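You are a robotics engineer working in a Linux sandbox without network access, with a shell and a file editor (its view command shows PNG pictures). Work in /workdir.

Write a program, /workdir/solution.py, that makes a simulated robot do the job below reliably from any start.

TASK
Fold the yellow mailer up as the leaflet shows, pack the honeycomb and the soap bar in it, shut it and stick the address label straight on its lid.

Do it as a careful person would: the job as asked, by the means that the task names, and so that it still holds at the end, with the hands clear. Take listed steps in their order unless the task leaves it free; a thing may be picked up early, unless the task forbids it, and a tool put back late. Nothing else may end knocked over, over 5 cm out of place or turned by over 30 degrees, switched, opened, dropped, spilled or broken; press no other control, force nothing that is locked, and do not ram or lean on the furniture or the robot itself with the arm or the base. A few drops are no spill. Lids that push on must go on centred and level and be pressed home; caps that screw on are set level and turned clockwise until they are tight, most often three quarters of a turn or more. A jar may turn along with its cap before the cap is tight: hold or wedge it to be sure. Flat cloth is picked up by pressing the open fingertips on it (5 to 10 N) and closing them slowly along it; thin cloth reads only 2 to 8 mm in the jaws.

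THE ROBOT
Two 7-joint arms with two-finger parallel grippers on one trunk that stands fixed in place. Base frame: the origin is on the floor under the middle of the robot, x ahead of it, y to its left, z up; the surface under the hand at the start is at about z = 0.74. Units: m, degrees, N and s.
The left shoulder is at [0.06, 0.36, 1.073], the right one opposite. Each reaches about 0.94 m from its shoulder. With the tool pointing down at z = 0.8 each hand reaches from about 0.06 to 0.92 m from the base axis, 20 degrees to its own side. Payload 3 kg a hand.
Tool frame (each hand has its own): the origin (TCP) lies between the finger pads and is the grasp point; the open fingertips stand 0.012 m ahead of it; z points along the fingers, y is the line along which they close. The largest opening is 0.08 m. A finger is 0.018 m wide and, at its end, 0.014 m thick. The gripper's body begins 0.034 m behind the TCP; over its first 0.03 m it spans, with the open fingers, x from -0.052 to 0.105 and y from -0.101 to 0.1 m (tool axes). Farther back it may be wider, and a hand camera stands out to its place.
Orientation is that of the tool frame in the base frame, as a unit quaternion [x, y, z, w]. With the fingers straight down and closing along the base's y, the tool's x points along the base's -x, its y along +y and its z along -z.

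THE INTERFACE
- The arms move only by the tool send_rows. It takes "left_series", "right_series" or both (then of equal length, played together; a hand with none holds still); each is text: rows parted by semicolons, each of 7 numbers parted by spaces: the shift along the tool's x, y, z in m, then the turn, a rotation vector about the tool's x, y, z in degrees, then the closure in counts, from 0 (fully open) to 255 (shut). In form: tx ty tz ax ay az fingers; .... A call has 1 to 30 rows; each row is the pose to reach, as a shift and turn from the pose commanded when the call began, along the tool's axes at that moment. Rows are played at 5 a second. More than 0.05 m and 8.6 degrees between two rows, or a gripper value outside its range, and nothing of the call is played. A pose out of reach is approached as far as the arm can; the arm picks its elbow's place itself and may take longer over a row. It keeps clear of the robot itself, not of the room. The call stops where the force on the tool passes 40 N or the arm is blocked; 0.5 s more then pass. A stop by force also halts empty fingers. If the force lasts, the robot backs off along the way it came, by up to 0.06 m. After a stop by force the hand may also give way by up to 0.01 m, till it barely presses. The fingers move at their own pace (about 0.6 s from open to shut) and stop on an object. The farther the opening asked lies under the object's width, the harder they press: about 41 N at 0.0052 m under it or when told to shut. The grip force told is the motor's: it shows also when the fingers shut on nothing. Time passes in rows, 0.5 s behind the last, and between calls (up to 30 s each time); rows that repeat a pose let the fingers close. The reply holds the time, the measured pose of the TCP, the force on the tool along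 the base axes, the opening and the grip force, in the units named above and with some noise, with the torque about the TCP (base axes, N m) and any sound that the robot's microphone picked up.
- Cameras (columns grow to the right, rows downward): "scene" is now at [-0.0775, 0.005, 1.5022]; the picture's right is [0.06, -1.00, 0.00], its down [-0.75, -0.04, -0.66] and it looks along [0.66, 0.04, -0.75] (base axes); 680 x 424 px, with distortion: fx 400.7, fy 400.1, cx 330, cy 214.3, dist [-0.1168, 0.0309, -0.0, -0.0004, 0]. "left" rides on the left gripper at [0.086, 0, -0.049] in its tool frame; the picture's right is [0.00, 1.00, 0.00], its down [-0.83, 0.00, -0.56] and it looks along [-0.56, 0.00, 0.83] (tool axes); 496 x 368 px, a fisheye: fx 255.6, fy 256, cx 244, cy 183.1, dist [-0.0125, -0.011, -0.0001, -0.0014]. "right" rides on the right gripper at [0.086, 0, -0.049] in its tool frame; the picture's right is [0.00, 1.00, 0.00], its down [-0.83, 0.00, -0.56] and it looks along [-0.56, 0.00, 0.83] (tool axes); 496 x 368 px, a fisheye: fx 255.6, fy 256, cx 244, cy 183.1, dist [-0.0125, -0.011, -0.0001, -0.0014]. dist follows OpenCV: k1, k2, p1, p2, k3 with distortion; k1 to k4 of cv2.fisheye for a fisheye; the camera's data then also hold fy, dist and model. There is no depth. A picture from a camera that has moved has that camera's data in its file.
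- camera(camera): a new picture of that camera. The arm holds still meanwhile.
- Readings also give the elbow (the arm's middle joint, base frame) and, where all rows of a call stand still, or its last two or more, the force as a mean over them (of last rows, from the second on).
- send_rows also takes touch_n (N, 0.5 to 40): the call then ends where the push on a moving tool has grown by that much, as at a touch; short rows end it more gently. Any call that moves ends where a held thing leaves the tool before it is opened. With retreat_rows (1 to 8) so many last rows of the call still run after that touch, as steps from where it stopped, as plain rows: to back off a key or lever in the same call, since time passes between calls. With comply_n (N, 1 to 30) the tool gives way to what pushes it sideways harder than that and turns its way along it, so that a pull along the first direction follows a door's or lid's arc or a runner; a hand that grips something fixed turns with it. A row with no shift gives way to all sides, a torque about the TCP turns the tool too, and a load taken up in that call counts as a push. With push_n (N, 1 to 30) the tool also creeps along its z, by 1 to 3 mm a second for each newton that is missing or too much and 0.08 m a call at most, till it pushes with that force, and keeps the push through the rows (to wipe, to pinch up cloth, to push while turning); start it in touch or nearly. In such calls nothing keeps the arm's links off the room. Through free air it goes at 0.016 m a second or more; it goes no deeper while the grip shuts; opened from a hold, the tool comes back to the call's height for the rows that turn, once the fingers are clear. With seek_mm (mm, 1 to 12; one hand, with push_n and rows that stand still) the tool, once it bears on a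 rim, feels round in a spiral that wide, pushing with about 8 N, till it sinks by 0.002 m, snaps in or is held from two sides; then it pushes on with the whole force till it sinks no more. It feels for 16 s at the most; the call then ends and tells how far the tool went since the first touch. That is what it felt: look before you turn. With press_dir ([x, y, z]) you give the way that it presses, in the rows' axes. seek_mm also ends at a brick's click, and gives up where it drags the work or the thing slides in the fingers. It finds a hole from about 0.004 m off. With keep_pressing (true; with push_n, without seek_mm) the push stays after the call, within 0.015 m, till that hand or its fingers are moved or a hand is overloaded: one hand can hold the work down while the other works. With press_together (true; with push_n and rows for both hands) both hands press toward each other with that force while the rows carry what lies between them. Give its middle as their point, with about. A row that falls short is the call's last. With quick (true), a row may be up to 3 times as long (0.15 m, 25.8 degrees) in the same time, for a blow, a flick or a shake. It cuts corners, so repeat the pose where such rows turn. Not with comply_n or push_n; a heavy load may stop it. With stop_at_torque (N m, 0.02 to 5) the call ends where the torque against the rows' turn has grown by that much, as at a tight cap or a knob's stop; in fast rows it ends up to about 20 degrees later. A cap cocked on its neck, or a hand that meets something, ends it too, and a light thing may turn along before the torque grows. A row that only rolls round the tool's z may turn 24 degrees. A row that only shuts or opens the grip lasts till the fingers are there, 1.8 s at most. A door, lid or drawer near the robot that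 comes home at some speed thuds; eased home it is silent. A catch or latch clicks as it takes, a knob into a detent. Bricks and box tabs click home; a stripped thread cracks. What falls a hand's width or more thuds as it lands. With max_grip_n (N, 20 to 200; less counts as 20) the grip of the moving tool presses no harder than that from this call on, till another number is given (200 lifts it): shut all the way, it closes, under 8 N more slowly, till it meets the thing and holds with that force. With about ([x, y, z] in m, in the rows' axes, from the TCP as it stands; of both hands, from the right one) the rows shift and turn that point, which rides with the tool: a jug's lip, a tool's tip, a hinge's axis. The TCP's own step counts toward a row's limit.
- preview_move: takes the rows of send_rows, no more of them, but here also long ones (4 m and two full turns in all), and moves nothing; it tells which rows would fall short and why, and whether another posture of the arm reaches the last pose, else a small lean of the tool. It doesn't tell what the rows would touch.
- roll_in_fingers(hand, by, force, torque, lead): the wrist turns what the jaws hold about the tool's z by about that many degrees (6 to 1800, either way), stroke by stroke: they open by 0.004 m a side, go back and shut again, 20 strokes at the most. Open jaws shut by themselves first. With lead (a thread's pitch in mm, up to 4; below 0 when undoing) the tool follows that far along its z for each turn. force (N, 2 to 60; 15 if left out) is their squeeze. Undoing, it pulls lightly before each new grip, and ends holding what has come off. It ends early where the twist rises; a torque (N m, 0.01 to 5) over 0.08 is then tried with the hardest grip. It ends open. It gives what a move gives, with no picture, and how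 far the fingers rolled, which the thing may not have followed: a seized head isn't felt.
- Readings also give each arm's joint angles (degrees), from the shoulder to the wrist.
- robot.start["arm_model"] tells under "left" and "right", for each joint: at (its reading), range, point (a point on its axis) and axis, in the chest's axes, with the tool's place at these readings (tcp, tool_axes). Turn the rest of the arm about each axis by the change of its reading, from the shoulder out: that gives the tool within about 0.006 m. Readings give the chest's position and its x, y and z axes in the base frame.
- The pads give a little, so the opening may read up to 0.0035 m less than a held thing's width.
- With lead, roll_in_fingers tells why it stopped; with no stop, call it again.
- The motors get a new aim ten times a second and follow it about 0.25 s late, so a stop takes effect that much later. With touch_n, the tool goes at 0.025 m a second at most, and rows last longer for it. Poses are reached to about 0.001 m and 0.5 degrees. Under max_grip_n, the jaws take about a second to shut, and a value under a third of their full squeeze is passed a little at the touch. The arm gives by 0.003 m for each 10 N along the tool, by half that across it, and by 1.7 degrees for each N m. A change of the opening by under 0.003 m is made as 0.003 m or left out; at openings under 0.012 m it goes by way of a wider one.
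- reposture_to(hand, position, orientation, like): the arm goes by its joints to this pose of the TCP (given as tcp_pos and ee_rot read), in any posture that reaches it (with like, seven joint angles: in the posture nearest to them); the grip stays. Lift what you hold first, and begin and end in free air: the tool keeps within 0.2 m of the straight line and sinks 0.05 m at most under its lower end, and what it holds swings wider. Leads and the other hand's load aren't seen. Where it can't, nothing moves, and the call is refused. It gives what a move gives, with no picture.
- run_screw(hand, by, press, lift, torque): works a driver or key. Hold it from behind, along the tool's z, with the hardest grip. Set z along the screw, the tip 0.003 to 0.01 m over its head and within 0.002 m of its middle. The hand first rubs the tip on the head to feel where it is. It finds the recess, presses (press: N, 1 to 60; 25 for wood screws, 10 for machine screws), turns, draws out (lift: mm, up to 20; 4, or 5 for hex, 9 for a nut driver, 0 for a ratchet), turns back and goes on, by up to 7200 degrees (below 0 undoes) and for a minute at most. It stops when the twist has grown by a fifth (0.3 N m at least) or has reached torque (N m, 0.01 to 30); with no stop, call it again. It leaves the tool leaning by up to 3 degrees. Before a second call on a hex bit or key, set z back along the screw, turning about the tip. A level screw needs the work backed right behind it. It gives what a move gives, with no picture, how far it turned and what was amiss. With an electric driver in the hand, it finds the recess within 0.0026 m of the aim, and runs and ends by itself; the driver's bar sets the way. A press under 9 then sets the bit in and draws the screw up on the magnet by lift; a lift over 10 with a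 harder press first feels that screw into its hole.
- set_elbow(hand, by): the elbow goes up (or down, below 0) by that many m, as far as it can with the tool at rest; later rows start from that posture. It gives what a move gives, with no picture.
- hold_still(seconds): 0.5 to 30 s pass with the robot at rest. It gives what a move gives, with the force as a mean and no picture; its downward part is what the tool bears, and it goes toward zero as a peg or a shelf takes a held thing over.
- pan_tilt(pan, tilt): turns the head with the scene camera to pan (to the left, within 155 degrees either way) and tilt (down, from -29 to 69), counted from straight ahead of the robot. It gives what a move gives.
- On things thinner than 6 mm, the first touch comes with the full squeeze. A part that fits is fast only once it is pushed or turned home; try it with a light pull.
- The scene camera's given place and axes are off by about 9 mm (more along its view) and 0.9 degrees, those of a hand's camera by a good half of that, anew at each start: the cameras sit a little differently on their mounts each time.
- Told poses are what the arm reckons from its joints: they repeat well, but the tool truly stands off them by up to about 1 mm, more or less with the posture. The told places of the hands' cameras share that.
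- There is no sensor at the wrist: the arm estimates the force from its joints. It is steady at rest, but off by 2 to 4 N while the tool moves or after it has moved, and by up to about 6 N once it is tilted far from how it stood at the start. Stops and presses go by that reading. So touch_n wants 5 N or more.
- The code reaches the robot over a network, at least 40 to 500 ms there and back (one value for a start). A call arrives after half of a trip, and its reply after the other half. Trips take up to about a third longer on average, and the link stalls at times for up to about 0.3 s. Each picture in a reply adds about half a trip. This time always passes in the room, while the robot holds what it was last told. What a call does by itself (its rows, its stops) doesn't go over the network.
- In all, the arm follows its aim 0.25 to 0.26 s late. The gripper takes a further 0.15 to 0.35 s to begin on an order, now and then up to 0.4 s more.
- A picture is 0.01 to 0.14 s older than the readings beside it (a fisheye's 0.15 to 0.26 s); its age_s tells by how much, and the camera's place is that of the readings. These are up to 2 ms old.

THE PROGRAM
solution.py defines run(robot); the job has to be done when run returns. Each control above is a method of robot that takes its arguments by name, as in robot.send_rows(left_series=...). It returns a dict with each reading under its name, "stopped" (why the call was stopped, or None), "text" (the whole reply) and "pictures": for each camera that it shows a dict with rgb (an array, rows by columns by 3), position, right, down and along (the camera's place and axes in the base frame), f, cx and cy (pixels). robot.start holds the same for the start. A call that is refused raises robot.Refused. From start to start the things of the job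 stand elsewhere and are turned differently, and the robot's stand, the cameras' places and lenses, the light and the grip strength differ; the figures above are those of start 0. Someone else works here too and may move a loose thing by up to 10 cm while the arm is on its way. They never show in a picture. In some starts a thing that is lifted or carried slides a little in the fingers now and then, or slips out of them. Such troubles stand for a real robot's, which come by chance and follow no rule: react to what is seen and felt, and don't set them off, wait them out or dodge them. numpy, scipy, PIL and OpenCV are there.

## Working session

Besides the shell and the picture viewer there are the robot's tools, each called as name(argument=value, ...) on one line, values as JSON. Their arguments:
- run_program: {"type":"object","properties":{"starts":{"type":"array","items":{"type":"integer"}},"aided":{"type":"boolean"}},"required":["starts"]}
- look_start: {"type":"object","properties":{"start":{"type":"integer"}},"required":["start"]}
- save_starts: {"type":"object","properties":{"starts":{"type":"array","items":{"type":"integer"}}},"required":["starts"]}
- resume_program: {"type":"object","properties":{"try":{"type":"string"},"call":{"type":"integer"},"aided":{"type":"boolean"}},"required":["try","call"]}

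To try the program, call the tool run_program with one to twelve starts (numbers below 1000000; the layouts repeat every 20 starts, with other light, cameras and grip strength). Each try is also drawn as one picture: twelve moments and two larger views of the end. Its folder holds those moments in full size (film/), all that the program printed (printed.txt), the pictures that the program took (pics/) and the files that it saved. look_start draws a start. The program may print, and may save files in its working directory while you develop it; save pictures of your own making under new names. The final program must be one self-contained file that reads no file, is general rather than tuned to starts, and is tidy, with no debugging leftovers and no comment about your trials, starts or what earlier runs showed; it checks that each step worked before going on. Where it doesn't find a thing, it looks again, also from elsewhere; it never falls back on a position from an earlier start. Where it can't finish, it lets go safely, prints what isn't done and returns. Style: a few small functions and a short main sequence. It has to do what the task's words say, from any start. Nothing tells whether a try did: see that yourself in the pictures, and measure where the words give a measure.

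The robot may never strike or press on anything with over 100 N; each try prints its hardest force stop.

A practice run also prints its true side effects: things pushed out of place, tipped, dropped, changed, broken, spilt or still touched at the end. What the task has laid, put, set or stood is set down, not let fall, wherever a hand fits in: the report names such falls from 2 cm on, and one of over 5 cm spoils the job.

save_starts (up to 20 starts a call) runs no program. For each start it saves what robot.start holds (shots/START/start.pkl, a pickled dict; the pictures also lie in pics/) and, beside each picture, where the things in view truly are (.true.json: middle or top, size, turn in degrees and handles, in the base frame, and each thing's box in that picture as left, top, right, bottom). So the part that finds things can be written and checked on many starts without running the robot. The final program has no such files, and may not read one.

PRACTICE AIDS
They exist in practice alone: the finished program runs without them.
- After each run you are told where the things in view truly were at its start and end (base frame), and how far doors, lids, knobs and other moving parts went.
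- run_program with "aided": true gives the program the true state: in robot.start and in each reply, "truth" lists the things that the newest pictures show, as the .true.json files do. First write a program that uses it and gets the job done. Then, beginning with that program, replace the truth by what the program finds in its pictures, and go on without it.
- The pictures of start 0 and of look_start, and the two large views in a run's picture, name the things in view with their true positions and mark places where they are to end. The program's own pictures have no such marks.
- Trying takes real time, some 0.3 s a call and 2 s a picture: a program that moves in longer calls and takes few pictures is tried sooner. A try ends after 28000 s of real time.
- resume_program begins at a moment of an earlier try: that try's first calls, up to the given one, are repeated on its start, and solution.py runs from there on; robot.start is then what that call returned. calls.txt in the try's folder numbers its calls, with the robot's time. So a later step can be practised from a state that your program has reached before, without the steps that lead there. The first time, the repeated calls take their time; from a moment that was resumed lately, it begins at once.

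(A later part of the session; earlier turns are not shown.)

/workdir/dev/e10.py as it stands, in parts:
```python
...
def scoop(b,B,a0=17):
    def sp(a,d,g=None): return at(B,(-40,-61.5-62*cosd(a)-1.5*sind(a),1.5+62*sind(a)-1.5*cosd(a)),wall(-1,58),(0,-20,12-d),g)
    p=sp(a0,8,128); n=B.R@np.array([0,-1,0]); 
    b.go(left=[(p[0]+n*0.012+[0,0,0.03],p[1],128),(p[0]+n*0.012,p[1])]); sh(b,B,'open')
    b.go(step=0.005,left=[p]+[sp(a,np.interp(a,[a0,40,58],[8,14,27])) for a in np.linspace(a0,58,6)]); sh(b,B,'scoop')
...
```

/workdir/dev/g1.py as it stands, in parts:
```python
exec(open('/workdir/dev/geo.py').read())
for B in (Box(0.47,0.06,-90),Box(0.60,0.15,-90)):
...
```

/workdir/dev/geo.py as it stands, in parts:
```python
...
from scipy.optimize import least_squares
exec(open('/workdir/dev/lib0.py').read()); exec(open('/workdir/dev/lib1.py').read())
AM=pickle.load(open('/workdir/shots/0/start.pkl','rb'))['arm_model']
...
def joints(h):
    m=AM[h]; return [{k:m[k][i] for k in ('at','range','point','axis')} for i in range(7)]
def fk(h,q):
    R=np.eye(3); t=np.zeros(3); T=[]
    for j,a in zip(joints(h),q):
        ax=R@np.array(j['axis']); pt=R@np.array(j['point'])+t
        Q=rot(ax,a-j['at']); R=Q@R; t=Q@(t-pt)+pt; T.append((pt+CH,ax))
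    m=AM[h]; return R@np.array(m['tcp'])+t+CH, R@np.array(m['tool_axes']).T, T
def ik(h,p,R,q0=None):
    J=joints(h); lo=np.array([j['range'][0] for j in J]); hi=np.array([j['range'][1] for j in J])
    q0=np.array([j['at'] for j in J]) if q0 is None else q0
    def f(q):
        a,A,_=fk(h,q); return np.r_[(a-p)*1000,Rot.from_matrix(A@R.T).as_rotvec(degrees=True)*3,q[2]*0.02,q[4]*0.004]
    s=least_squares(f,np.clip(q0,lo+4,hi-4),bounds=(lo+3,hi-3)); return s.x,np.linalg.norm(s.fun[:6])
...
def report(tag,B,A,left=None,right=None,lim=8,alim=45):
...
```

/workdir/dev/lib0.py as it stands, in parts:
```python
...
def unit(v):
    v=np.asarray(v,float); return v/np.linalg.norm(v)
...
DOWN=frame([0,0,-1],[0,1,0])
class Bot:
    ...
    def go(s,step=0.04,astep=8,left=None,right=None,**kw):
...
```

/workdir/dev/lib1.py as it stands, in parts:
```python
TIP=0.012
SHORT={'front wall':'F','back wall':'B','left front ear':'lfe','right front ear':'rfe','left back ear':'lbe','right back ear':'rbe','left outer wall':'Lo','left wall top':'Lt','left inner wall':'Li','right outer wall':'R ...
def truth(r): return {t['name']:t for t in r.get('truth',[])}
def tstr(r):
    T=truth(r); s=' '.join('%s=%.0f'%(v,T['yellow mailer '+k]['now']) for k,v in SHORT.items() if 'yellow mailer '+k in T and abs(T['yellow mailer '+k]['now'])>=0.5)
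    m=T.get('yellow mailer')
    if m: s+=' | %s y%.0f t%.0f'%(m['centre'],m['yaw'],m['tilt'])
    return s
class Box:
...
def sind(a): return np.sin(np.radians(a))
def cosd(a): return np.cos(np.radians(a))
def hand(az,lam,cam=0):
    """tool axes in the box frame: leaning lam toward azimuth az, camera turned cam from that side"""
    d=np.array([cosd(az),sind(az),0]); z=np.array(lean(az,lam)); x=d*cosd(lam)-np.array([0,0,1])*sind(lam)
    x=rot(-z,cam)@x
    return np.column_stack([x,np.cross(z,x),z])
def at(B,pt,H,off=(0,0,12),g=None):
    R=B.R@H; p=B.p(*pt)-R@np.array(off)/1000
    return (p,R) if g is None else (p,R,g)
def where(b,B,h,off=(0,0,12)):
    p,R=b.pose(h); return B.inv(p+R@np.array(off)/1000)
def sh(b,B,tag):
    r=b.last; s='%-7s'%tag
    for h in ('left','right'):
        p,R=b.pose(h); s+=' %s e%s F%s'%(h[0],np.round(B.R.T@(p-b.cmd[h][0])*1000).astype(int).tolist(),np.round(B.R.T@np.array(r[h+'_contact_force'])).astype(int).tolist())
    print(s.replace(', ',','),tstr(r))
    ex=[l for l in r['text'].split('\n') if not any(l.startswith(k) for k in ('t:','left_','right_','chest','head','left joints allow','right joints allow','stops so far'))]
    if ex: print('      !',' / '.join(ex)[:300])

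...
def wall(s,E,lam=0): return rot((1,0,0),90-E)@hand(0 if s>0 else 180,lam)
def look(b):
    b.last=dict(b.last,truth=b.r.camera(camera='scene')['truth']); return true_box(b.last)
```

```bash
cd /workdir
cat > dev/e12.py <<'EOF'
def edge(Bk,F,push=0):
    e=np.array([61.5-123*cosd(Bk)-62*cosd(Bk+F),123*sind(Bk)+62*sind(Bk+F)]); return e+push*unit(np.array([61.5,0])-e)
def run(robot):
    b=Bot(robot)
    b.go(left=[([0.45,0.45,1.0],DOWN)],right=[([0.45,-0.4,1.0],DOWN)])
    B=look(b)
    HH=hand(90,0); low=(0,0,12); HP=hand(180,22); E=(9,14,12); U=-26; hu,hv=-24,85
    b.go(right=[at(B,(hu,hv,150),HH,low,0),at(B,(hu,hv,12),HH,low)],left=[at(B,(U,-132,150),HP,E,255),at(B,(U,-132,6),HP,E)]); sh(b,B,'above')
    b.go(step=0.001,left=[at(B,(U,-132,-5),HP,E)],touch_n=5)
    W=where(b,B,'left',E)[2]; print('table',W); W+=0.5
    b.go(step=0.003,right=[at(B,(hu,hv,-3.5),HH,low)],left=[at(B,(U,-132,W+2),HP,E),at(B,(U,-127,W+2),HP,E),at(B,(U,-127,W),HP,E)]); sh(b,B,'hold')
    b.go(step=0.002,left=[at(B,(U,-123.5+5,W),HP,E)]); sh(b,B,'push')
    def pt(t):
        v,w=edge(32*t,14*t**.5,5+2*t); return (U,v,W+w)
    for t in np.arange(0,1,.2):
        b.go(step=0.012,left=[at(B,pt(x),HP,E) for x in (t+.05,t+.1,t+.15,t+.2)]); sh(b,B,'t%.1f'%(t+.2))
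    b.go(step=0.012,left=[at(B,pt(x),HP,E) for x in (.8,.6,.5)]+[at(B,(U,-140,50),HP,E)]); sh(b,B,'back')
EOF
cat dev/lib0.py dev/lib1.py dev/e12.py > solution.py
```

```text
(no output)
```

run_program(starts=[0], aided=true)

```text
start 0: the program ran to its end; ended at 24 s after 13 calls; force stops 0; side effects: hp box front is still touched; hp box back is still touched; picture: runs/021_start0/film.png
truly, at the start (base frame, m): yellow mailer middle [0.515, 0.03, 0.741], turned -97.0 degrees; honeycomb middle [0.651, 0.3, 0.75], turned 115.0 degrees; yellow mailer inside top [0.519, 0.029, 0.743], turned -97.0 degrees; soap bar middle [0.652, 0.439, 0.749], turned 99.0 degrees; address label middle [0.5, -0.268, 0.815], turned -104.0 degrees; yellow mailer left inner wall middle [0.539, 0.218, 0.741], turned to 0.0 degrees (shut 90.0, open 0.0); yellow mailer left wall top middle [0.535, 0.184, 0.741], turned to 0.0 degrees (shut 90.0, open 0.0); yellow mailer left outer wall middle [0.53, 0.149, 0.741], turned to 0.0 degrees (shut 90.0, open 0.0); yellow mailer right front ear middle [0.409, -0.069, 0.741], turned to -0.0 degrees (shut 90.0, open 0.0); yellow mailer left front ear middle [0.438, 0.153, 0.741], turned to -0.0 degrees (shut 90.0, open 0.0); yellow mailer right outer wall middle [0.499, -0.089, 0.741], turned to 0.0 degrees (shut 90.0, open 0.0); yellow mailer front wall middle [0.423, 0.042, 0.741], turned to 0.0 degrees (shut 90.0, open 0.0); yellow mailer left back ear middle [0.62, 0.13, 0.741], turned to 0.0 degrees (shut 90.0, open 0.0); yellow mailer right wall top middle [0.494, -0.124, 0.741], turned to 0.0 degrees (shut 90.0, open 0.0); yellow mailer right inner wall middle [0.49, -0.158, 0.741], turned to 0.0 degrees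 (shut 90.0, open 0.0); yellow mailer right back ear middle [0.591, -0.093, 0.741], turned to 0.0 degrees (shut 90.0, open 0.0)
truly, at the end (base frame, m): yellow mailer middle [0.52, 0.029, 0.757], turned -97.0 degrees; honeycomb middle [0.651, 0.3, 0.75], turned 115.0 degrees; yellow mailer inside top [0.524, 0.029, 0.757], turned -97.0 degrees; soap bar middle [0.652, 0.439, 0.749], turned 99.0 degrees; address label middle [0.5, -0.268, 0.815], turned -104.0 degrees; yellow mailer back wall middle [0.611, 0.017, 0.742], turned to 14.2 degrees (shut 90.0, open 0.0); yellow mailer front wall middle [0.432, 0.04, 0.783], turned to 6.3 degrees (shut 90.0, open 0.0); yellow mailer left back ear middle [0.624, 0.129, 0.742], turned to 0.0 degrees (shut 90.0, open 0.0); yellow mailer left front ear middle [0.447, 0.152, 0.783], turned to 0.0 degrees (shut 90.0, open 0.0); yellow mailer lid middle [0.701, 0.006, 0.742], turned to 0.2 degrees (shut 90.0, open 0.0); yellow mailer left outer wall middle [0.536, 0.148, 0.757], turned to 0.8 degrees (shut 90.0, open 0.0); yellow mailer left lid wing middle [0.715, 0.105, 0.742], turned to 0.0 degrees (shut 90.0, open 0.0); yellow mailer right back ear middle [0.595, -0.094, 0.742], turned to 0.0 degrees (shut 90.0, open 0.0); yellow mailer right front ear middle [0.419, -0.071, 0.783], turned to 0.0 degrees (shut 90.0, open 0.0); yellow mailer left wall top middle [0.54, 0.183, 0.758], turned to -0.0 degrees (shut 90.0, open 0.0); yellow mailer right lid wing middle [0.69, -0.094, 0.742], turned to 0.0 degrees (shut 90.0, open 0.0)
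truly, parts that move: yellow mailer left inner wall turns from 90 (shut) to 0 (open) degrees: 0 at the start, 0 to 0 on the way, 0 at the end; yellow mailer left wall top turns from 90 (shut) to 0 (open) degrees: 0 at the start, 0 to 0 on the way, -0 at the end; yellow mailer left outer wall turns from 90 (shut) to 0 (open) degrees: 0 at the start, 0 to 0.8 on the way, 0.8 at the end; yellow mailer right front ear turns from 90 (shut) to 0 (open) degrees: -0 at the start, -0 to -0 on the way, 0 at the end; yellow mailer left front ear turns from 90 (shut) to 0 (open) degrees: -0 at the start, -0 to -0 on the way, 0 at the end; yellow mailer right outer wall turns from 90 (shut) to 0 (open) degrees: 0 at the start, 0 to 0 on the way, 0 at the end; yellow mailer front wall turns from 90 (shut) to 0 (open) degrees: 0 at the start, 0 to 6.3 on the way, 6.3 at the end; yellow mailer left back ear turns from 90 (shut) to 0 (open) degrees: 0 at the start, 0 to 0 on the way, 0 at the end
above   l e[0,0,0] F[0,0,0] r e[-1,0,1] F[1,0,1]  | [0.515, 0.03, 0.741] y-97 t0
table 0.4011442700937451
hold    l e[0,0,0] F[-1,-2,3] r e[-1,1,7] F[4,-2,13]  | [0.515, 0.03, 0.742] y-97 t0
push    l e[0,-2,0] F[-1,-9,2] r e[0,3,7] F[3,3,13]  | [0.518, 0.03, 0.742] y-97 t0
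t0.2    l e[0,-2,0] F[1,-7,-2] r e[0,3,7] F[3,4,13] F=3 B=7 Lo=1 | [0.519, 0.029, 0.749] y-97 t7
t0.4    l e[0,-2,-1] F[1,-11,0] r e[0,3,7] F[3,5,13] F=6 B=13 Lo=1 | [0.52, 0.029, 0.756] y-97 t13
t0.6    l e[0,0,0] F[2,-10,2] r e[0,4,7] F[2,5,13] F=6 B=14 Lo=1 | [0.52, 0.029, 0.757] y-97 t14
      ! left hand out of reach, approached as far as the arm can: row 2 (row 2: the arm would meet the other arm; short by 0.007 m and 0.0 degrees)
t0.8    l e[0,0,0] F[2,-10,2] r e[0,4,7] F[3,5,13] F=6 B=14 Lo=1 | [0.52, 0.029, 0.757] y-97 t14
      ! left hand out of reach, approached as far as the arm can: row 1 (row 1: the arm would meet the other arm; short by 0.008 m and 0.0 degrees)
t1.0    l e[0,0,0] F[2,-10,1] r e[0,4,7] F[2,5,12] F=6 B=14 Lo=1 | [0.52, 0.029, 0.757] y-97 t14
      ! left hand out of reach, approached as far as the arm can: row 1 (row 1: the arm would meet the other arm; short by 0.012 m and 0.0 degrees)
back    l e[0,0,0] F[2,-9,2] r e[0,4,7] F[2,5,13] F=6 B=14 Lo=1 | [0.52, 0.029, 0.757] y-97 t14
      ! left hand out of reach, approached as far as the arm can: row 1 (row 1: the arm would meet the other arm; short by 0.01 m and 0.0 degrees)
```

```bash
cd /workdir && cat > dev/g2.py <<'EOF'
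exec(open('/workdir/dev/geo.py').read())
def edge(Bk,F,push=0):
    e=np.array([61.5-123*cosd(Bk)-62*cosd(Bk+F),123*sind(Bk)+62*sind(Bk+F)]); return e+push*unit(np.array([61.5,0])-e)
for B in (Box(0.515,0.03,-97),Box(0.47,0.10,-90)):
  for name,H,pt,off in (('vert',hand(90,0),(-24,85,3),(0,0,12)),('v15',hand(90,15,180),(-24,90,3),(-9,0,12)),('v15c',hand(90,15,0),(-24,90,3),(9,0,12)),('v22c',hand(90,22,0),(-24,90,3),(9,0,12)),('v15c+',hand(90,15,0),(0,90,3),(9,0,12))):
    hold=(at(B,pt,H,off),80)
    for t in (0.45,1):
        v,w=edge(32*t,14*t**.5,6)
        report('%s t%.1f'%(name,t),B,None,(at(B,(-26,v,w),hand(180,22),(9,14,12)),0),hold,lim=2,alim=70)
EOF
python3 dev/g2.py
```

```text
vert t0.5: | body-l6 37 l7-l6 54
vert t1.0: | body-l6 11 l7-l6 35
v15 t0.5: | body-cam 20 body-l6 60
v15 t1.0: | body-l6 28 body-cam 28
v15c t0.5: | body-l6 60
v15c t1.0: | body-l6 28 l7-l6 56
v22c t0.5: | 
v22c t1.0: | body-l6 43
v15c+ t0.5: | 
v15c+ t1.0: | body-l6 43
vert t0.5: r UNREACH 71 q[39, 63, 11, 67, 161, -30, 57] | l5-l5 1 l7-l5 1
vert t1.0: r UNREACH 71 q[39, 63, 11, 67, 161, -30, 57] | l6-l5 1 body-l5 1
v15 t0.5: | body-cam 20
v15 t1.0: | body-cam 28 body-l6 30
v15c t0.5: r UNREACH 103 q[30, 63, 22, 69, 161, -30, 54] | l5-l5 2 l7-l5 3
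v15c t1.0: r UNREACH 103 q[30, 63, 22, 69, 161, -30, 54] | body-l5 1 l7-l5 2
v22c t0.5: r UNREACH 118 q[25, 64, 27, 70, 161, -30, 53] | l7-l5 9 l5-l5 14
v22c t1.0: r UNREACH 118 q[25, 64, 27, 70, 161, -30, 53] | body-l5 0 l7-l5 2
v15c+ t0.5: r UNREACH 98 q[28, 62, 22, 72, 161, -30, 53] | l7-l5 7 l5-l5 10
v15c+ t1.0: r UNREACH 98 q[28, 62, 22, 72, 161, -30, 53] | body-l5 1 l7-l5 2
```

```bash
cd /workdir
cat > dev/e12.py <<'EOF'
def edge(Bk,F,push=0):
    e=np.array([61.5-123*cosd(Bk)-62*cosd(Bk+F),123*sind(Bk)+62*sind(Bk+F)]); return e+push*unit(np.array([61.5,0])-e)
def run(robot):
    b=Bot(robot)
    b.go(left=[([0.45,0.45,1.0],DOWN)],right=[([0.45,-0.4,1.0],DOWN)])
    B=look(b)
    HH=hand(0,22); low=(9,0,12); HP=hand(180,22); E=(9,14,12); U=34; hu,hv=40,185
    b.go(right=[at(B,(hu,hv,150),HH,low,255),at(B,(hu,hv,12),HH,low)],left=[at(B,(U,-132,150),HP,E,255),at(B,(U,-132,6),HP,E)]); sh(b,B,'above')
    b.go(step=0.001,left=[at(B,(U,-132,-5),HP,E)],touch_n=5)
    W=where(b,B,'left',E)[2]; print('table',W); W+=0.5
    b.go(step=0.003,right=[at(B,(hu,hv,-4),HH,low)],left=[at(B,(U,-132,W+2),HP,E),at(B,(U,-127,W+2),HP,E),at(B,(U,-127,W),HP,E)]); sh(b,B,'hold')
    b.go(step=0.002,left=[at(B,(U,-123.5+6,W),HP,E)]); sh(b,B,'push')
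    def pt(t):
        v,w=edge(34*t,14*t**.5,6+3*t); return (U,v,W+w)
    for t in np.arange(0,1,.2):
        b.go(step=0.012,left=[at(B,pt(x),HP,E) for x in (t+.05,t+.1,t+.15,t+.2)]); sh(b,B,'t%.1f'%(t+.2))
    b.go(step=0.012,left=[at(B,pt(x),HP,E) for x in (.8,.6,.5)]+[at(B,(U,-140,50),HP,E)]); sh(b,B,'back')
EOF
cat dev/lib0.py dev/lib1.py dev/e12.py > solution.py
```

```text
(no output)
```

run_program(starts=[0], aided=true)

```text
start 0: the program ran to its end; ended at 22 s after 12 calls; force stops 0; side effects: hp box lid is still touched; picture: runs/022_start0/film.png
truly, at the start (base frame, m): yellow mailer middle [0.515, 0.03, 0.741], turned -97.0 degrees; honeycomb middle [0.651, 0.3, 0.75], turned 115.0 degrees; yellow mailer inside top [0.519, 0.029, 0.743], turned -97.0 degrees; soap bar middle [0.652, 0.439, 0.749], turned 99.0 degrees; address label middle [0.5, -0.268, 0.815], turned -104.0 degrees; yellow mailer left inner wall middle [0.539, 0.218, 0.741], turned to 0.0 degrees (shut 90.0, open 0.0); yellow mailer left wall top middle [0.535, 0.184, 0.741], turned to 0.0 degrees (shut 90.0, open 0.0); yellow mailer left outer wall middle [0.53, 0.149, 0.741], turned to 0.0 degrees (shut 90.0, open 0.0); yellow mailer right front ear middle [0.409, -0.069, 0.741], turned to -0.0 degrees (shut 90.0, open 0.0); yellow mailer left front ear middle [0.438, 0.153, 0.741], turned to -0.0 degrees (shut 90.0, open 0.0); yellow mailer right outer wall middle [0.499, -0.089, 0.741], turned to 0.0 degrees (shut 90.0, open 0.0); yellow mailer front wall middle [0.423, 0.042, 0.741], turned to 0.0 degrees (shut 90.0, open 0.0); yellow mailer left back ear middle [0.62, 0.13, 0.741], turned to 0.0 degrees (shut 90.0, open 0.0); yellow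 mailer right wall top middle [0.494, -0.124, 0.741], turned to 0.0 degrees (shut 90.0, open 0.0); yellow mailer right inner wall middle [0.49, -0.158, 0.741], turned to 0.0 degrees (shut 90.0, open 0.0); yellow mailer right back ear middle [0.591, -0.093, 0.741], turned to 0.0 degrees (shut 90.0, open 0.0)
truly, at the end (base frame, m): yellow mailer middle [0.519, 0.029, 0.75], turned -97.0 degrees; honeycomb middle [0.651, 0.3, 0.75], turned 115.0 degrees; yellow mailer inside top [0.524, 0.028, 0.751], turned -97.0 degrees; soap bar middle [0.652, 0.439, 0.749], turned 99.0 degrees; address label middle [0.5, -0.268, 0.815], turned -104.0 degrees; yellow mailer lid middle [0.702, 0.005, 0.741], turned to 0.2 degrees (shut 90.0, open 0.0); yellow mailer right lid wing middle [0.69, -0.095, 0.742], turned to 0.1 degrees (shut 90.0, open 0.0); yellow mailer front wall middle [0.428, 0.04, 0.764], turned to 1.1 degrees (shut 90.0, open 0.0); yellow mailer tuck flap middle [0.789, -0.006, 0.741], turned to 0.0 degrees (shut 90.0, open 0.0); yellow mailer back wall middle [0.611, 0.017, 0.742], turned to 7.8 degrees (shut 90.0, open 0.0); yellow mailer right front ear middle [0.415, -0.071, 0.763], turned to 0.0 degrees (shut 90.0, open 0.0); yellow mailer right back ear middle [0.595, -0.094, 0.742], turned to 0.0 degrees (shut 90.0, open 0.0); yellow mailer left lid wing middle [0.716, 0.105, 0.742], turned to 0.0 degrees (shut 90.0, open 0.0); yellow mailer left front ear middle [0.444, 0.152, 0.763], turned to 0.0 degrees (shut 90.0, open 0.0); yellow mailer left back ear middle [0.624, 0.128, 0.742], turned to 0.0 degrees (shut 90.0, open 0.0); yellow mailer right outer wall middle [0.504, -0.09, 0.75], turned to 0.0 degrees (shut 90.0, open 0.0)
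truly, parts that move: yellow mailer left inner wall turns from 90 (shut) to 0 (open) degrees: 0 at the start, 0 to 0 on the way, 0 at the end; yellow mailer left wall top turns from 90 (shut) to 0 (open) degrees: 0 at the start, 0 to 0 on the way, 0 at the end; yellow mailer left outer wall turns from 90 (shut) to 0 (open) degrees: 0 at the start, 0 to 0 on the way, 0 at the end; yellow mailer right front ear turns from 90 (shut) to 0 (open) degrees: -0 at the start, -0 to -0 on the way, 0 at the end; yellow mailer left front ear turns from 90 (shut) to 0 (open) degrees: -0 at the start, -0 to -0 on the way, 0 at the end; yellow mailer right outer wall turns from 90 (shut) to 0 (open) degrees: 0 at the start, 0 to 0 on the way, 0 at the end; yellow mailer front wall turns from 90 (shut) to 0 (open) degrees: 0 at the start, 0 to 12.8 on the way, 1.1 at the end; yellow mailer left back ear turns from 90 (shut) to 0 (open) degrees: 0 at the start, 0 to 0 on the way, 0 at the end
above   l e[0,0,0] F[1,-2,0] r e[0,0,0] F[1,0,-1]  | [0.515, 0.03, 0.741] y-97 t0
table 0.5538856849083285
hold    l e[0,0,0] F[0,-1,1] r e[-1,0,7] F[1,-6,13]  | [0.515, 0.03, 0.742] y-97 t0
push    l e[0,-3,0] F[1,-8,1] r e[-1,3,7] F[-1,1,10]  | [0.518, 0.03, 0.742] y-97 t0
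t0.2    l e[0,-4,-1] F[1,-7,-2] r e[0,3,7] F[-1,2,11] F=1 B=4 lid=3 | [0.519, 0.029, 0.752] y-97 t7
t0.4    l e[1,-4,0] F[1,-10,1] r e[0,3,7] F[-1,3,10] F=3 B=8 lid=5 | [0.52, 0.029, 0.761] y-97 t13
t0.6    l e[1,-5,0] F[0,-13,3] r e[0,4,7] F[-1,4,9] F=8 B=13 lid=5 | [0.522, 0.028, 0.767] y-97 t18
t0.8    l e[1,-5,1] F[1,-12,4] r e[0,4,7] F[-1,4,10] F=11 B=26 | [0.525, 0.028, 0.769] y-97 t26
t1.0    l e[1,-5,2] F[-1,-14,7] r e[0,4,7] F[-2,5,9] F=13 B=32 lid=0 | [0.529, 0.027, 0.775] y-97 t33
back    l e[0,-1,0] F[0,0,2] r e[0,4,7] F[-1,3,10] F=1 B=8 | [0.519, 0.029, 0.75] y-97 t8
```

```bash
cd /workdir
cat > dev/e13.py <<'EOF'
def edge(Bk,F,push=0):
    e=np.array([61.5-123*cosd(Bk)-62*cosd(Bk+F),123*sind(Bk)+62*sind(Bk+F)]); return e+push*unit(np.array([61.5,0])-e)
def run(robot):
    b=Bot(robot)
    b.go(left=[([0.45,0.45,1.0],DOWN)],right=[([0.45,-0.4,1.0],DOWN)])
    B=look(b)
    HH=hand(0,22); low=(9,0,12); HP=hand(180,22); E=(9,14,12); U=34; hu,hv=40,185
    b.go(right=[at(B,(hu,hv,150),HH,low,255),at(B,(hu,hv,12),HH,low)],left=[at(B,(U,-132,150),HP,E,255),at(B,(U,-132,6),HP,E)])
    b.go(step=0.001,left=[at(B,(U,-132,-5),HP,E)],touch_n=5)
    W=where(b,B,'left',E)[2]; W+=0.5
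    b.go(step=0.003,right=[at(B,(hu,hv,-5),HH,low)],left=[at(B,(U,-132,W+2),HP,E),at(B,(U,-127,W+2),HP,E),at(B,(U,-127,W),HP,E)])
    b.go(step=0.002,left=[at(B,(U,-123.5+6,W),HP,E)])
    def pt(t):
        v,w=edge(39*t,14*t**.5,6+2*t); return (U,v,W+w)
    b.go(step=0.012,left=[at(B,pt(x),HP,E) for x in np.linspace(0,1,16)[1:]]); sh(b,B,'lift')
    b.go(step=0.02,left=[at(B,pt(x),HP,E) for x in (.85,.7,.55)]+[at(B,(U,-145,60),HP,E)]); sh(b,B,'back')
    GU=-30
    def lp(v,w,g=None,o=40): return at(B,(GU,v,w),wall(-1,58),(0,-o/2,12),g)
    b.go(left=[lp(-150,40,128),lp(-135,11)]); sh(b,B,'open')
    b.go(step=0.008,left=[lp(-106,11),lp(-99,42)]); sh(b,B,'scoop')
    b.go(step=0.008,right=[at(B,(hu,hv,8),HH,low)]); sh(b,B,'free')
    b.go(left=[lp(-99,42,255*(1-o/80),o) for o in (32,24,16,8)]+[lp(-99,42,255,3)]*4); sh(b,B,'grip'); print(b.last['left_opening'],b.last['left_finger_force'])
    b.go(right=[at(B,(hu,hv,60),HH,low)])
    B=Box(0.46,0.06,-90); s=60
    def gp(be,E,g=None,dr=0): return at(B,(GU,61.5-(123-dr)*cosd(be)-s*cosd(E),1.5+(123-dr)*sind(be)+s*sind(E)),wall(-1,E),(0,0,0),g)
    b.go(step=0.02,left=[gp(0,60)]); sh(b,B,'moved')
    s=35; b.go(step=0.002,left=[gp(0,60)],touch_n=6); sh(b,B,'touch')
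    s=(where(b,B,'left',(0,0,0))[2]-1.2)/sind(60); print('s',s)
    b.go(left=[gp(0,60)],right=[at(B,(45,190,60),HH,low),at(B,(45,190,12),HH,low)])
    b.go(step=0.004,right=[at(B,(45,190,-4),HH,low)]); sh(b,B,'hold')
    def EE(x): return 60+x*.4
    b0=0
    for be in (30,60,80,100):
        b.go(step=0.01,left=[gp(x,EE(x),dr=3) for x in range(b0+5,be+1,5)]); sh(b,B,'b%d'%be); b0=be
        if 'short by' in b.last['text']: break
    b.go(right=[at(B,(45,190,30),HH,low),at(B,(200,190,100),HH,low),at(B,(300,150,200),HH,low)]); sh(b,B,'free')
    for be in (115,130,145,155):
        b.go(step=0.01,left=[gp(x,EE(x),dr=4) for x in range(b0+5,be+1,5)]); sh(b,B,'b%d'%be); b0=be
        if b.last['stopped']: break
    b.go(step=0.01,left=[gp(x,EE(x),dr=1) for x in range(b0-5,84,-5)]); sh(b,B,'back')
    b.go(step=0.01,left=[gp(x,56+x*.42) for x in range(80,-1,-5)]); sh(b,B,'down')
    b.go(left=[gp(0,x) for x in range(60,91,5)]); sh(b,B,'up')
    look(b); sh(b,B,'end')
EOF
cat dev/lib0.py dev/lib1.py dev/e13.py > solution.py
```

```text
(no output)
```

run_program(starts=[0], aided=true)

```text
start 0: the program ran to its end; ended at 49 s after 28 calls; force stops 0; side effects: hp box front is still touched; picture: runs/023_start0/film.png
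truly, at the start (base frame, m): yellow mailer middle [0.515, 0.03, 0.741], turned -97.0 degrees; honeycomb middle [0.651, 0.3, 0.75], turned 115.0 degrees; yellow mailer inside top [0.519, 0.029, 0.743], turned -97.0 degrees; soap bar middle [0.652, 0.439, 0.749], turned 99.0 degrees; address label middle [0.5, -0.268, 0.815], turned -104.0 degrees; yellow mailer left inner wall middle [0.539, 0.218, 0.741], turned to 0.0 degrees (shut 90.0, open 0.0); yellow mailer left wall top middle [0.535, 0.184, 0.741], turned to 0.0 degrees (shut 90.0, open 0.0); yellow mailer left outer wall middle [0.53, 0.149, 0.741], turned to 0.0 degrees (shut 90.0, open 0.0); yellow mailer right front ear middle [0.409, -0.069, 0.741], turned to -0.0 degrees (shut 90.0, open 0.0); yellow mailer left front ear middle [0.438, 0.153, 0.741], turned to -0.0 degrees (shut 90.0, open 0.0); yellow mailer right outer wall middle [0.499, -0.089, 0.741], turned to 0.0 degrees (shut 90.0, open 0.0); yellow mailer front wall middle [0.423, 0.042, 0.741], turned to 0.0 degrees (shut 90.0, open 0.0); yellow mailer left back ear middle [0.62, 0.13, 0.741], turned to 0.0 degrees (shut 90.0, open 0.0); yellow mailer right wall top middle [0.494, -0.124, 0.741], turned to 0.0 degrees (shut 90.0, open 0.0); yellow mailer right inner wall middle [0.49, -0.158, 0.741], turned to 0.0 degrees (shut 90.0, open 0.0); yellow mailer right back ear middle [0.591, -0.093, 0.741], turned to 0.0 degrees (shut 90.0, open 0.0)
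truly, at the end (base frame, m): yellow mailer middle [0.462, 0.061, 0.742], turned -89.0 degrees; honeycomb middle [0.651, 0.3, 0.75], turned 115.0 degrees; yellow mailer inside top [0.466, 0.061, 0.744], turned -89.0 degrees; soap bar middle [0.652, 0.439, 0.749], turned 99.0 degrees; address label middle [0.5, -0.268, 0.815], turned -104.0 degrees; yellow mailer front wall middle [0.399, 0.061, 0.774], turned to 87.9 degrees (shut 90.0, open 0.0); yellow mailer left front ear middle [0.398, 0.173, 0.773], turned to 0.0 degrees (shut 90.0, open 0.0); yellow mailer left outer wall middle [0.46, 0.181, 0.742], turned to 0.4 degrees (shut 90.0, open 0.0); yellow mailer right front ear middle [0.401, -0.052, 0.773], turned to 0.0 degrees (shut 90.0, open 0.0); yellow mailer left wall top middle [0.46, 0.216, 0.742], turned to -0.0 degrees (shut 90.0, open 0.0); yellow mailer back wall middle [0.555, 0.062, 0.746], turned to 9.2 degrees (shut 90.0, open 0.0); yellow mailer right outer wall middle [0.463, -0.059, 0.742], turned to 0.1 degrees (shut 90.0, open 0.0); yellow mailer left inner wall middle [0.46, 0.25, 0.743], turned to -0.0 degrees (shut 90.0, open 0.0); yellow mailer left back ear middle [0.552, 0.175, 0.747], turned to 1.1 degrees (shut 90.0, open 0.0); label feeder middle [0.532, -0.276, 0.777], turned -104.0 degrees; yellow mailer right wall top middle [0.463, -0.094, 0.742], turned to -0.0 degrees (shut 90.0, open 0.0)
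truly, parts that move: yellow mailer left inner wall turns from 90 (shut) to 0 (open) degrees: 0 at the start, 0 to 0 on the way, -0 at the end; yellow mailer left wall top turns from 90 (shut) to 0 (open) degrees: 0 at the start, 0 to 0 on the way, -0 at the end; yellow mailer left outer wall turns from 90 (shut) to 0 (open) degrees: 0 at the start, 0 to 0.4 on the way, 0.4 at the end; yellow mailer right front ear turns from 90 (shut) to 0 (open) degrees: -0 at the start, -0 to -0 on the way, 0 at the end; yellow mailer left front ear turns from 90 (shut) to 0 (open) degrees: -0 at the start, -0 to -0 on the way, 0 at the end; yellow mailer right outer wall turns from 90 (shut) to 0 (open) degrees: 0 at the start, 0 to 0.2 on the way, 0.1 at the end; yellow mailer front wall turns from 90 (shut) to 0 (open) degrees: 0 at the start, 0 to 87.9 on the way, 87.9 at the end; yellow mailer left back ear turns from 90 (shut) to 0 (open) degrees: 0 at the start, 0 to 1.1 on the way, 1.1 at the end
2,-1,0] F=58 B=9 lid=-1 | [0.463, 0.06, 0.742] y-90 t0
      ! stopped in row 9 (left hand): the force on the tool changed by as much as was asked; the commanded pose now lies on the row's line, as far along as the tool got
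s 48.497422611928585
hold    l e[0,0,0] F[0,0,3] r e[-1,0,7] F[3,-6,14] F=58 tuck=1 | [0.461, 0.059, 0.742] y-90 t0
b30     l e[0,-2,-1] F[0,-6,3] r e[-1,2,7] F[0,-1,12] F=44 B=27 lid=1 tuck=1 | [0.47, 0.06, 0.772] y-90 t28
b60     l e[0,0,0] F[-1,-5,3] r e[-1,2,7] F[0,0,12] F=44 B=27 lid=1 tuck=1 | [0.47, 0.06, 0.772] y-90 t28
      ! left hand out of reach, approached as far as the arm can: row 1 (row 1: the arm would meet the other arm; short by 0.006 m and 1.0 degrees)
free    l e[0,3,0] F[-1,-1,2] r e[1,0,0] F[1,-1,1] F=46 B=23 | [0.474, 0.06, 0.774] y-90 t26
b115    l e[0,0,0] F[1,-3,0] r e[0,0,0] F[1,-1,1] F=47 B=22 | [0.498, 0.06, 0.793] y-90 t31
      ! left hand out of reach, approached as far as the arm can: row 5 (row 5: joint 6, 7 at its end (1 is at the shoulder); short by 0.006 m and 1.0 degrees)
b130    l e[0,0,0] F[0,-1,3] r e[0,0,0] F[1,-1,1] F=48 B=22 | [0.501, 0.06, 0.792] y-90 t31
      ! left hand out of reach, approached as far as the arm can: row 1 (row 1: joint 6, 7 at its end (1 is at the shoulder); short by 0.008 m and 2.0 degrees)
b145    l e[0,0,0] F[0,-2,2] r e[0,0,0] F[1,-1,1] F=48 B=22 | [0.502, 0.06, 0.791] y-90 t30
      ! left hand out of reach, approached as far as the arm can: row 1 (row 1: joint 6, 7 at its end (1 is at the shoulder); short by 0.008 m and 2.0 degrees)
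b155    l e[0,0,0] F[1,-2,3] r e[0,0,0] F[1,-1,1] F=48 B=22 | [0.504, 0.061, 0.79] y-90 t30
      ! left hand out of reach, approached as far as the arm can: row 1 (row 1: joint 6, 7 at its end (1 is at the shoulder); short by 0.008 m and 2.0 degrees)
back    l e[0,0,0] F[0,-3,3] r e[0,0,0] F[1,-1,1] F=49 B=22 | [0.506, 0.06, 0.79] y-90 t30
      ! left hand out of reach, approached as far as the arm can: row 1 (row 1: joint 6, 7 at its end (1 is at the shoulder); short by 0.008 m and 2.0 degrees)
down    l e[0,0,0] F[0,-3,3] r e[0,0,0] F[1,-1,1] F=49 B=22 | [0.507, 0.061, 0.79] y-90 t30
      ! left hand out of reach, approached as far as the arm can: row 1 (row 1: joint 6, 7 at its end (1 is at the shoulder); short by 0.008 m and 1.0 degrees)
up      l e[0,0,1] F[1,-3,3] r e[0,0,0] F[2,-1,0] F=88 B=9 lbe=1 | [0.462, 0.061, 0.742] y-89 t1
end     l e[0,0,1] F[1,-3,3] r e[0,0,0] F[2,-1,0] F=88 B=9 lbe=1 | [0.462, 0.061, 0.742] y-89 t1
```

```bash
cd /workdir && head -12 runs/023_start0/printed.txt | cut -c1-200; ls runs/023_start0/film; cut -c1-110 runs/023_start0/calls.txt
```

```text
lift    l e[1,-3,3] F[-1,-13,9] r e[-1,4,8] F[-2,3,12] F=13 B=38 lid=0 | [0.532, 0.028, 0.78] y-97 t38
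back    l e[0,1,1] F[0,-1,1] r e[0,4,8] F[-1,2,12] F=1 B=10 | [0.52, 0.029, 0.752] y-97 t10
open    l e[0,0,0] F[0,0,2] r e[0,3,8] F[-2,2,12] F=1 B=9 | [0.519, 0.029, 0.752] y-97 t9
scoop   l e[0,0,0] F[0,-1,0] r e[0,3,8] F[-1,1,13] F=1 B=16 lid=1 | [0.521, 0.029, 0.762] y-97 t18
free    l e[0,1,0] F[0,-1,0] r e[0,0,-1] F[1,-1,0] F=1 B=16 lid=1 | [0.52, 0.029, 0.762] y-97 t18
grip    l e[1,1,0] F[-1,-1,3] r e[0,0,0] F[0,-1,0] F=51 B=8 lid=-1 | [0.5, 0.032, 0.747] y-97 t5
0.0025 41.2
moved   l e[-1,1,0] F[2,0,5] r e[0,0,0] F[2,-1,0] F=53 B=8 lid=-1 | [0.456, 0.06, 0.747] y-90 t5
touch   l e[0,0,0] F[0,0,3] r e[0,0,0] F[2,-1,0] F=58 B=9 lid=-1 | [0.463, 0.06, 0.742] y-90 t0
      ! stopped in row 9 (left hand): the force on the tool changed by as much as was asked; the commanded pose now lies on the row's line, as far along as the tool got
s 48.497422611928585
hold    l e[0,0,0] F[0,0,3] r e[-1,0,7] F[3,-6,14] F=58 tuck=1 | [0.461, 0.059, 0.742] y-90 t0
00_0s.png
01_3s.png
02_9s.png
03_16s.png
04_22s.png
05_28s.png
06_28s.png
07_34s.png
08_40s.png
09_45s.png
10_49s.png
11_49s.png
1 2.6 s send_rows
2 2.7 s camera
3 6.9 s send_rows
4 9.1 s send_rows
5 10.9 s send_rows
6 12.6 s send_rows
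7 16.2 s send_rows
8 18.2 s send_rows
9 20.1 s send_rows
10 22.4 s send_rows
11 23.5 s send_rows
12 25.7 s send_rows
13 26.8 s send_rows
14 28.0 s send_rows
15 30.4 s send_rows
16 31.9 s send_rows
17 33.6 s send_rows
18 36.6 s send_rows
19 37.5 s send_rows
20 40.1 s send_rows
21 41.8 s send_rows
22 42.6 s send_rows
23 43.5 s send_rows
24 44.4 s send_rows
25 45.2 s send_rows
26 46.1 s send_rows
27 49.1 s send_rows
28 49.2 s camera
```

View /workdir/runs/023_start0/film.png

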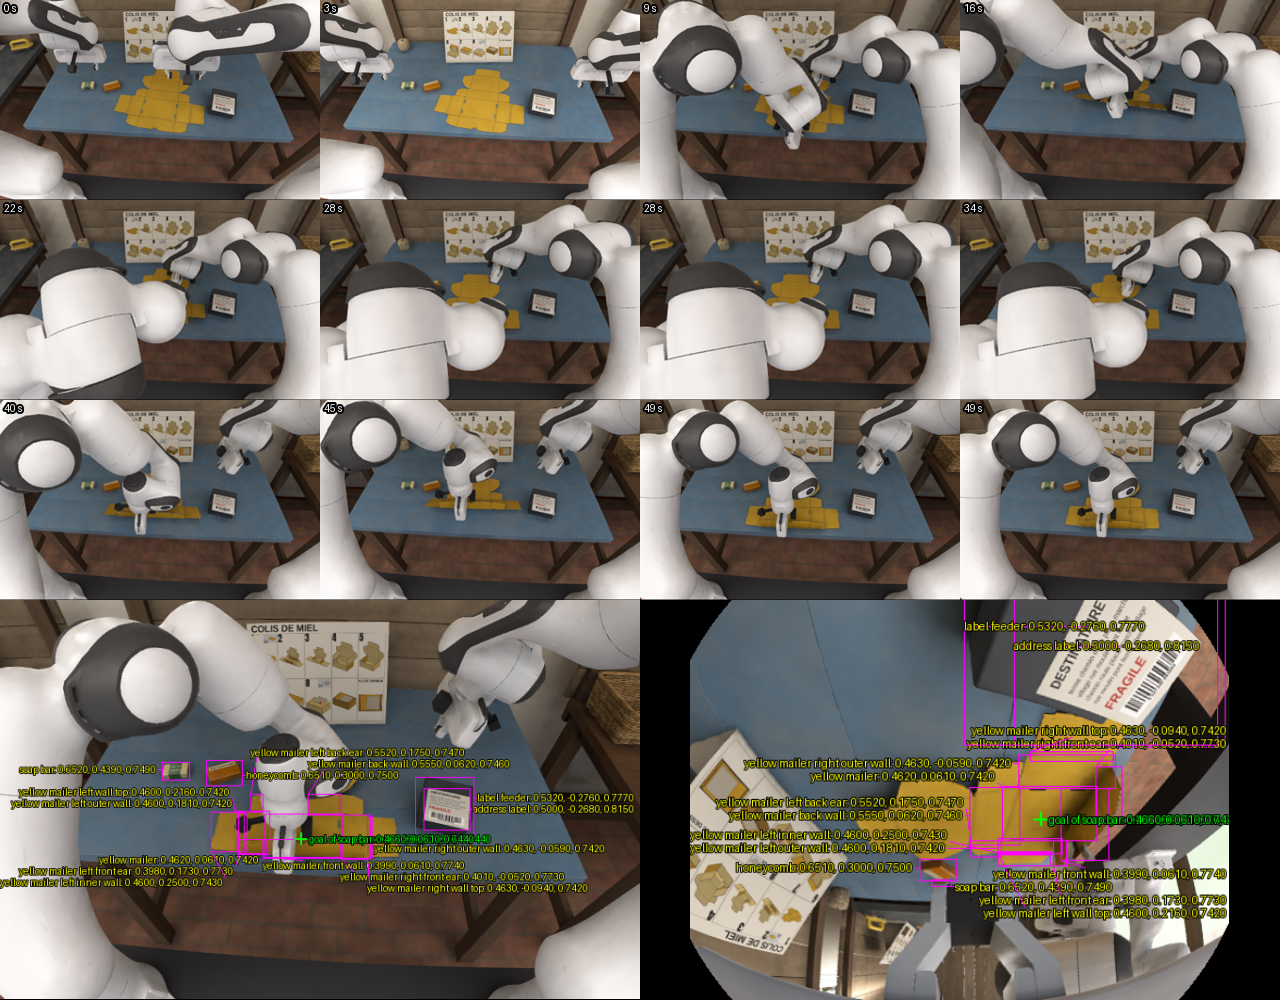

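```bash
cd /workdir
cat > dev/g3.py <<'EOF'
exec(open('/workdir/dev/geo.py').read())
for h in ('left','right'): print(h,[j['range'] for j in joints(h)])
B=Box(0.46,0.06,-90); q=None
for be in (0,30,60,80,100,130,155):
    E=60+be*.4; p=at(B,(-30,61.5-123*cosd(be)-47*cosd(E),1.5+123*sind(be)+47*sind(E)),wall(-1,E),(0,0,0))
    q,err=ik('left',*p,q); print(be,np.round(q).astype(int),round(err,1),np.round(fk('left',q)[2][3][0],2))
EOF
python3 dev/g3.py
python3 - <<'EOF'
s=open('/workdir/dev/lib1.py').read()
s=s.replace("""    print(s.replace(', ',','),tstr(r))
""","""    print(s.replace(', ',','),tstr(r))
    if JQ: print('      q',*[np.round(r[h+'_joint angles']).astype(int).tolist() for h in JQ])
""").replace("TIP=0.012","TIP=0.012\nJQ=[]")
open('/workdir/dev/lib1.py','w').write(s)
s=open('/workdir/dev/e13.py').read()
s=s.replace("    b=Bot(robot)\n","    b=Bot(robot); JQ[:]=['left','right']\n").replace("        if 'short by' in b.last['text']: break\n","        if 'short by' in b.last['text']: return\n")
open('/workdir/dev/e13.py','w').write(s)
EOF
cat dev/lib0.py dev/lib1.py dev/e13.py > solution.py
```

```text
left [[-164.0, 164.0], [-99.0, 99.0], [-164.0, 164.0], [6.0, 174.0], [-164.0, 164.0], [-33.0, 179.0], [-209.0, 119.0]]
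right [[-164.0, 164.0], [-99.0, 99.0], [-164.0, 164.0], [6.0, 174.0], [-164.0, 164.0], [-33.0, 179.0], [-209.0, 119.0]]
0 [  39   18    0  146 -114   20   61] 0.0 [0.2  0.25 1.35]
30 [ 34   7  -1 152 -61  11   2] 0.0 [0.16 0.29 1.38]
60 [ 35   4   0 145  -8  26 -49] 0.0 [0.15 0.3  1.38]
80 [ 31  10   0 132   2  40 -60] 0.0 [0.17 0.29 1.37]
100 [ 28  19   0 117   6  53 -66] 0.0 [0.22 0.28 1.35]
130 [ 23  37   0  91   9  72 -71] 0.0 [0.3  0.26 1.28]
155 [ 21  57   0  64  11  90 -72] 0.0 [0.35 0.25 1.18]
```

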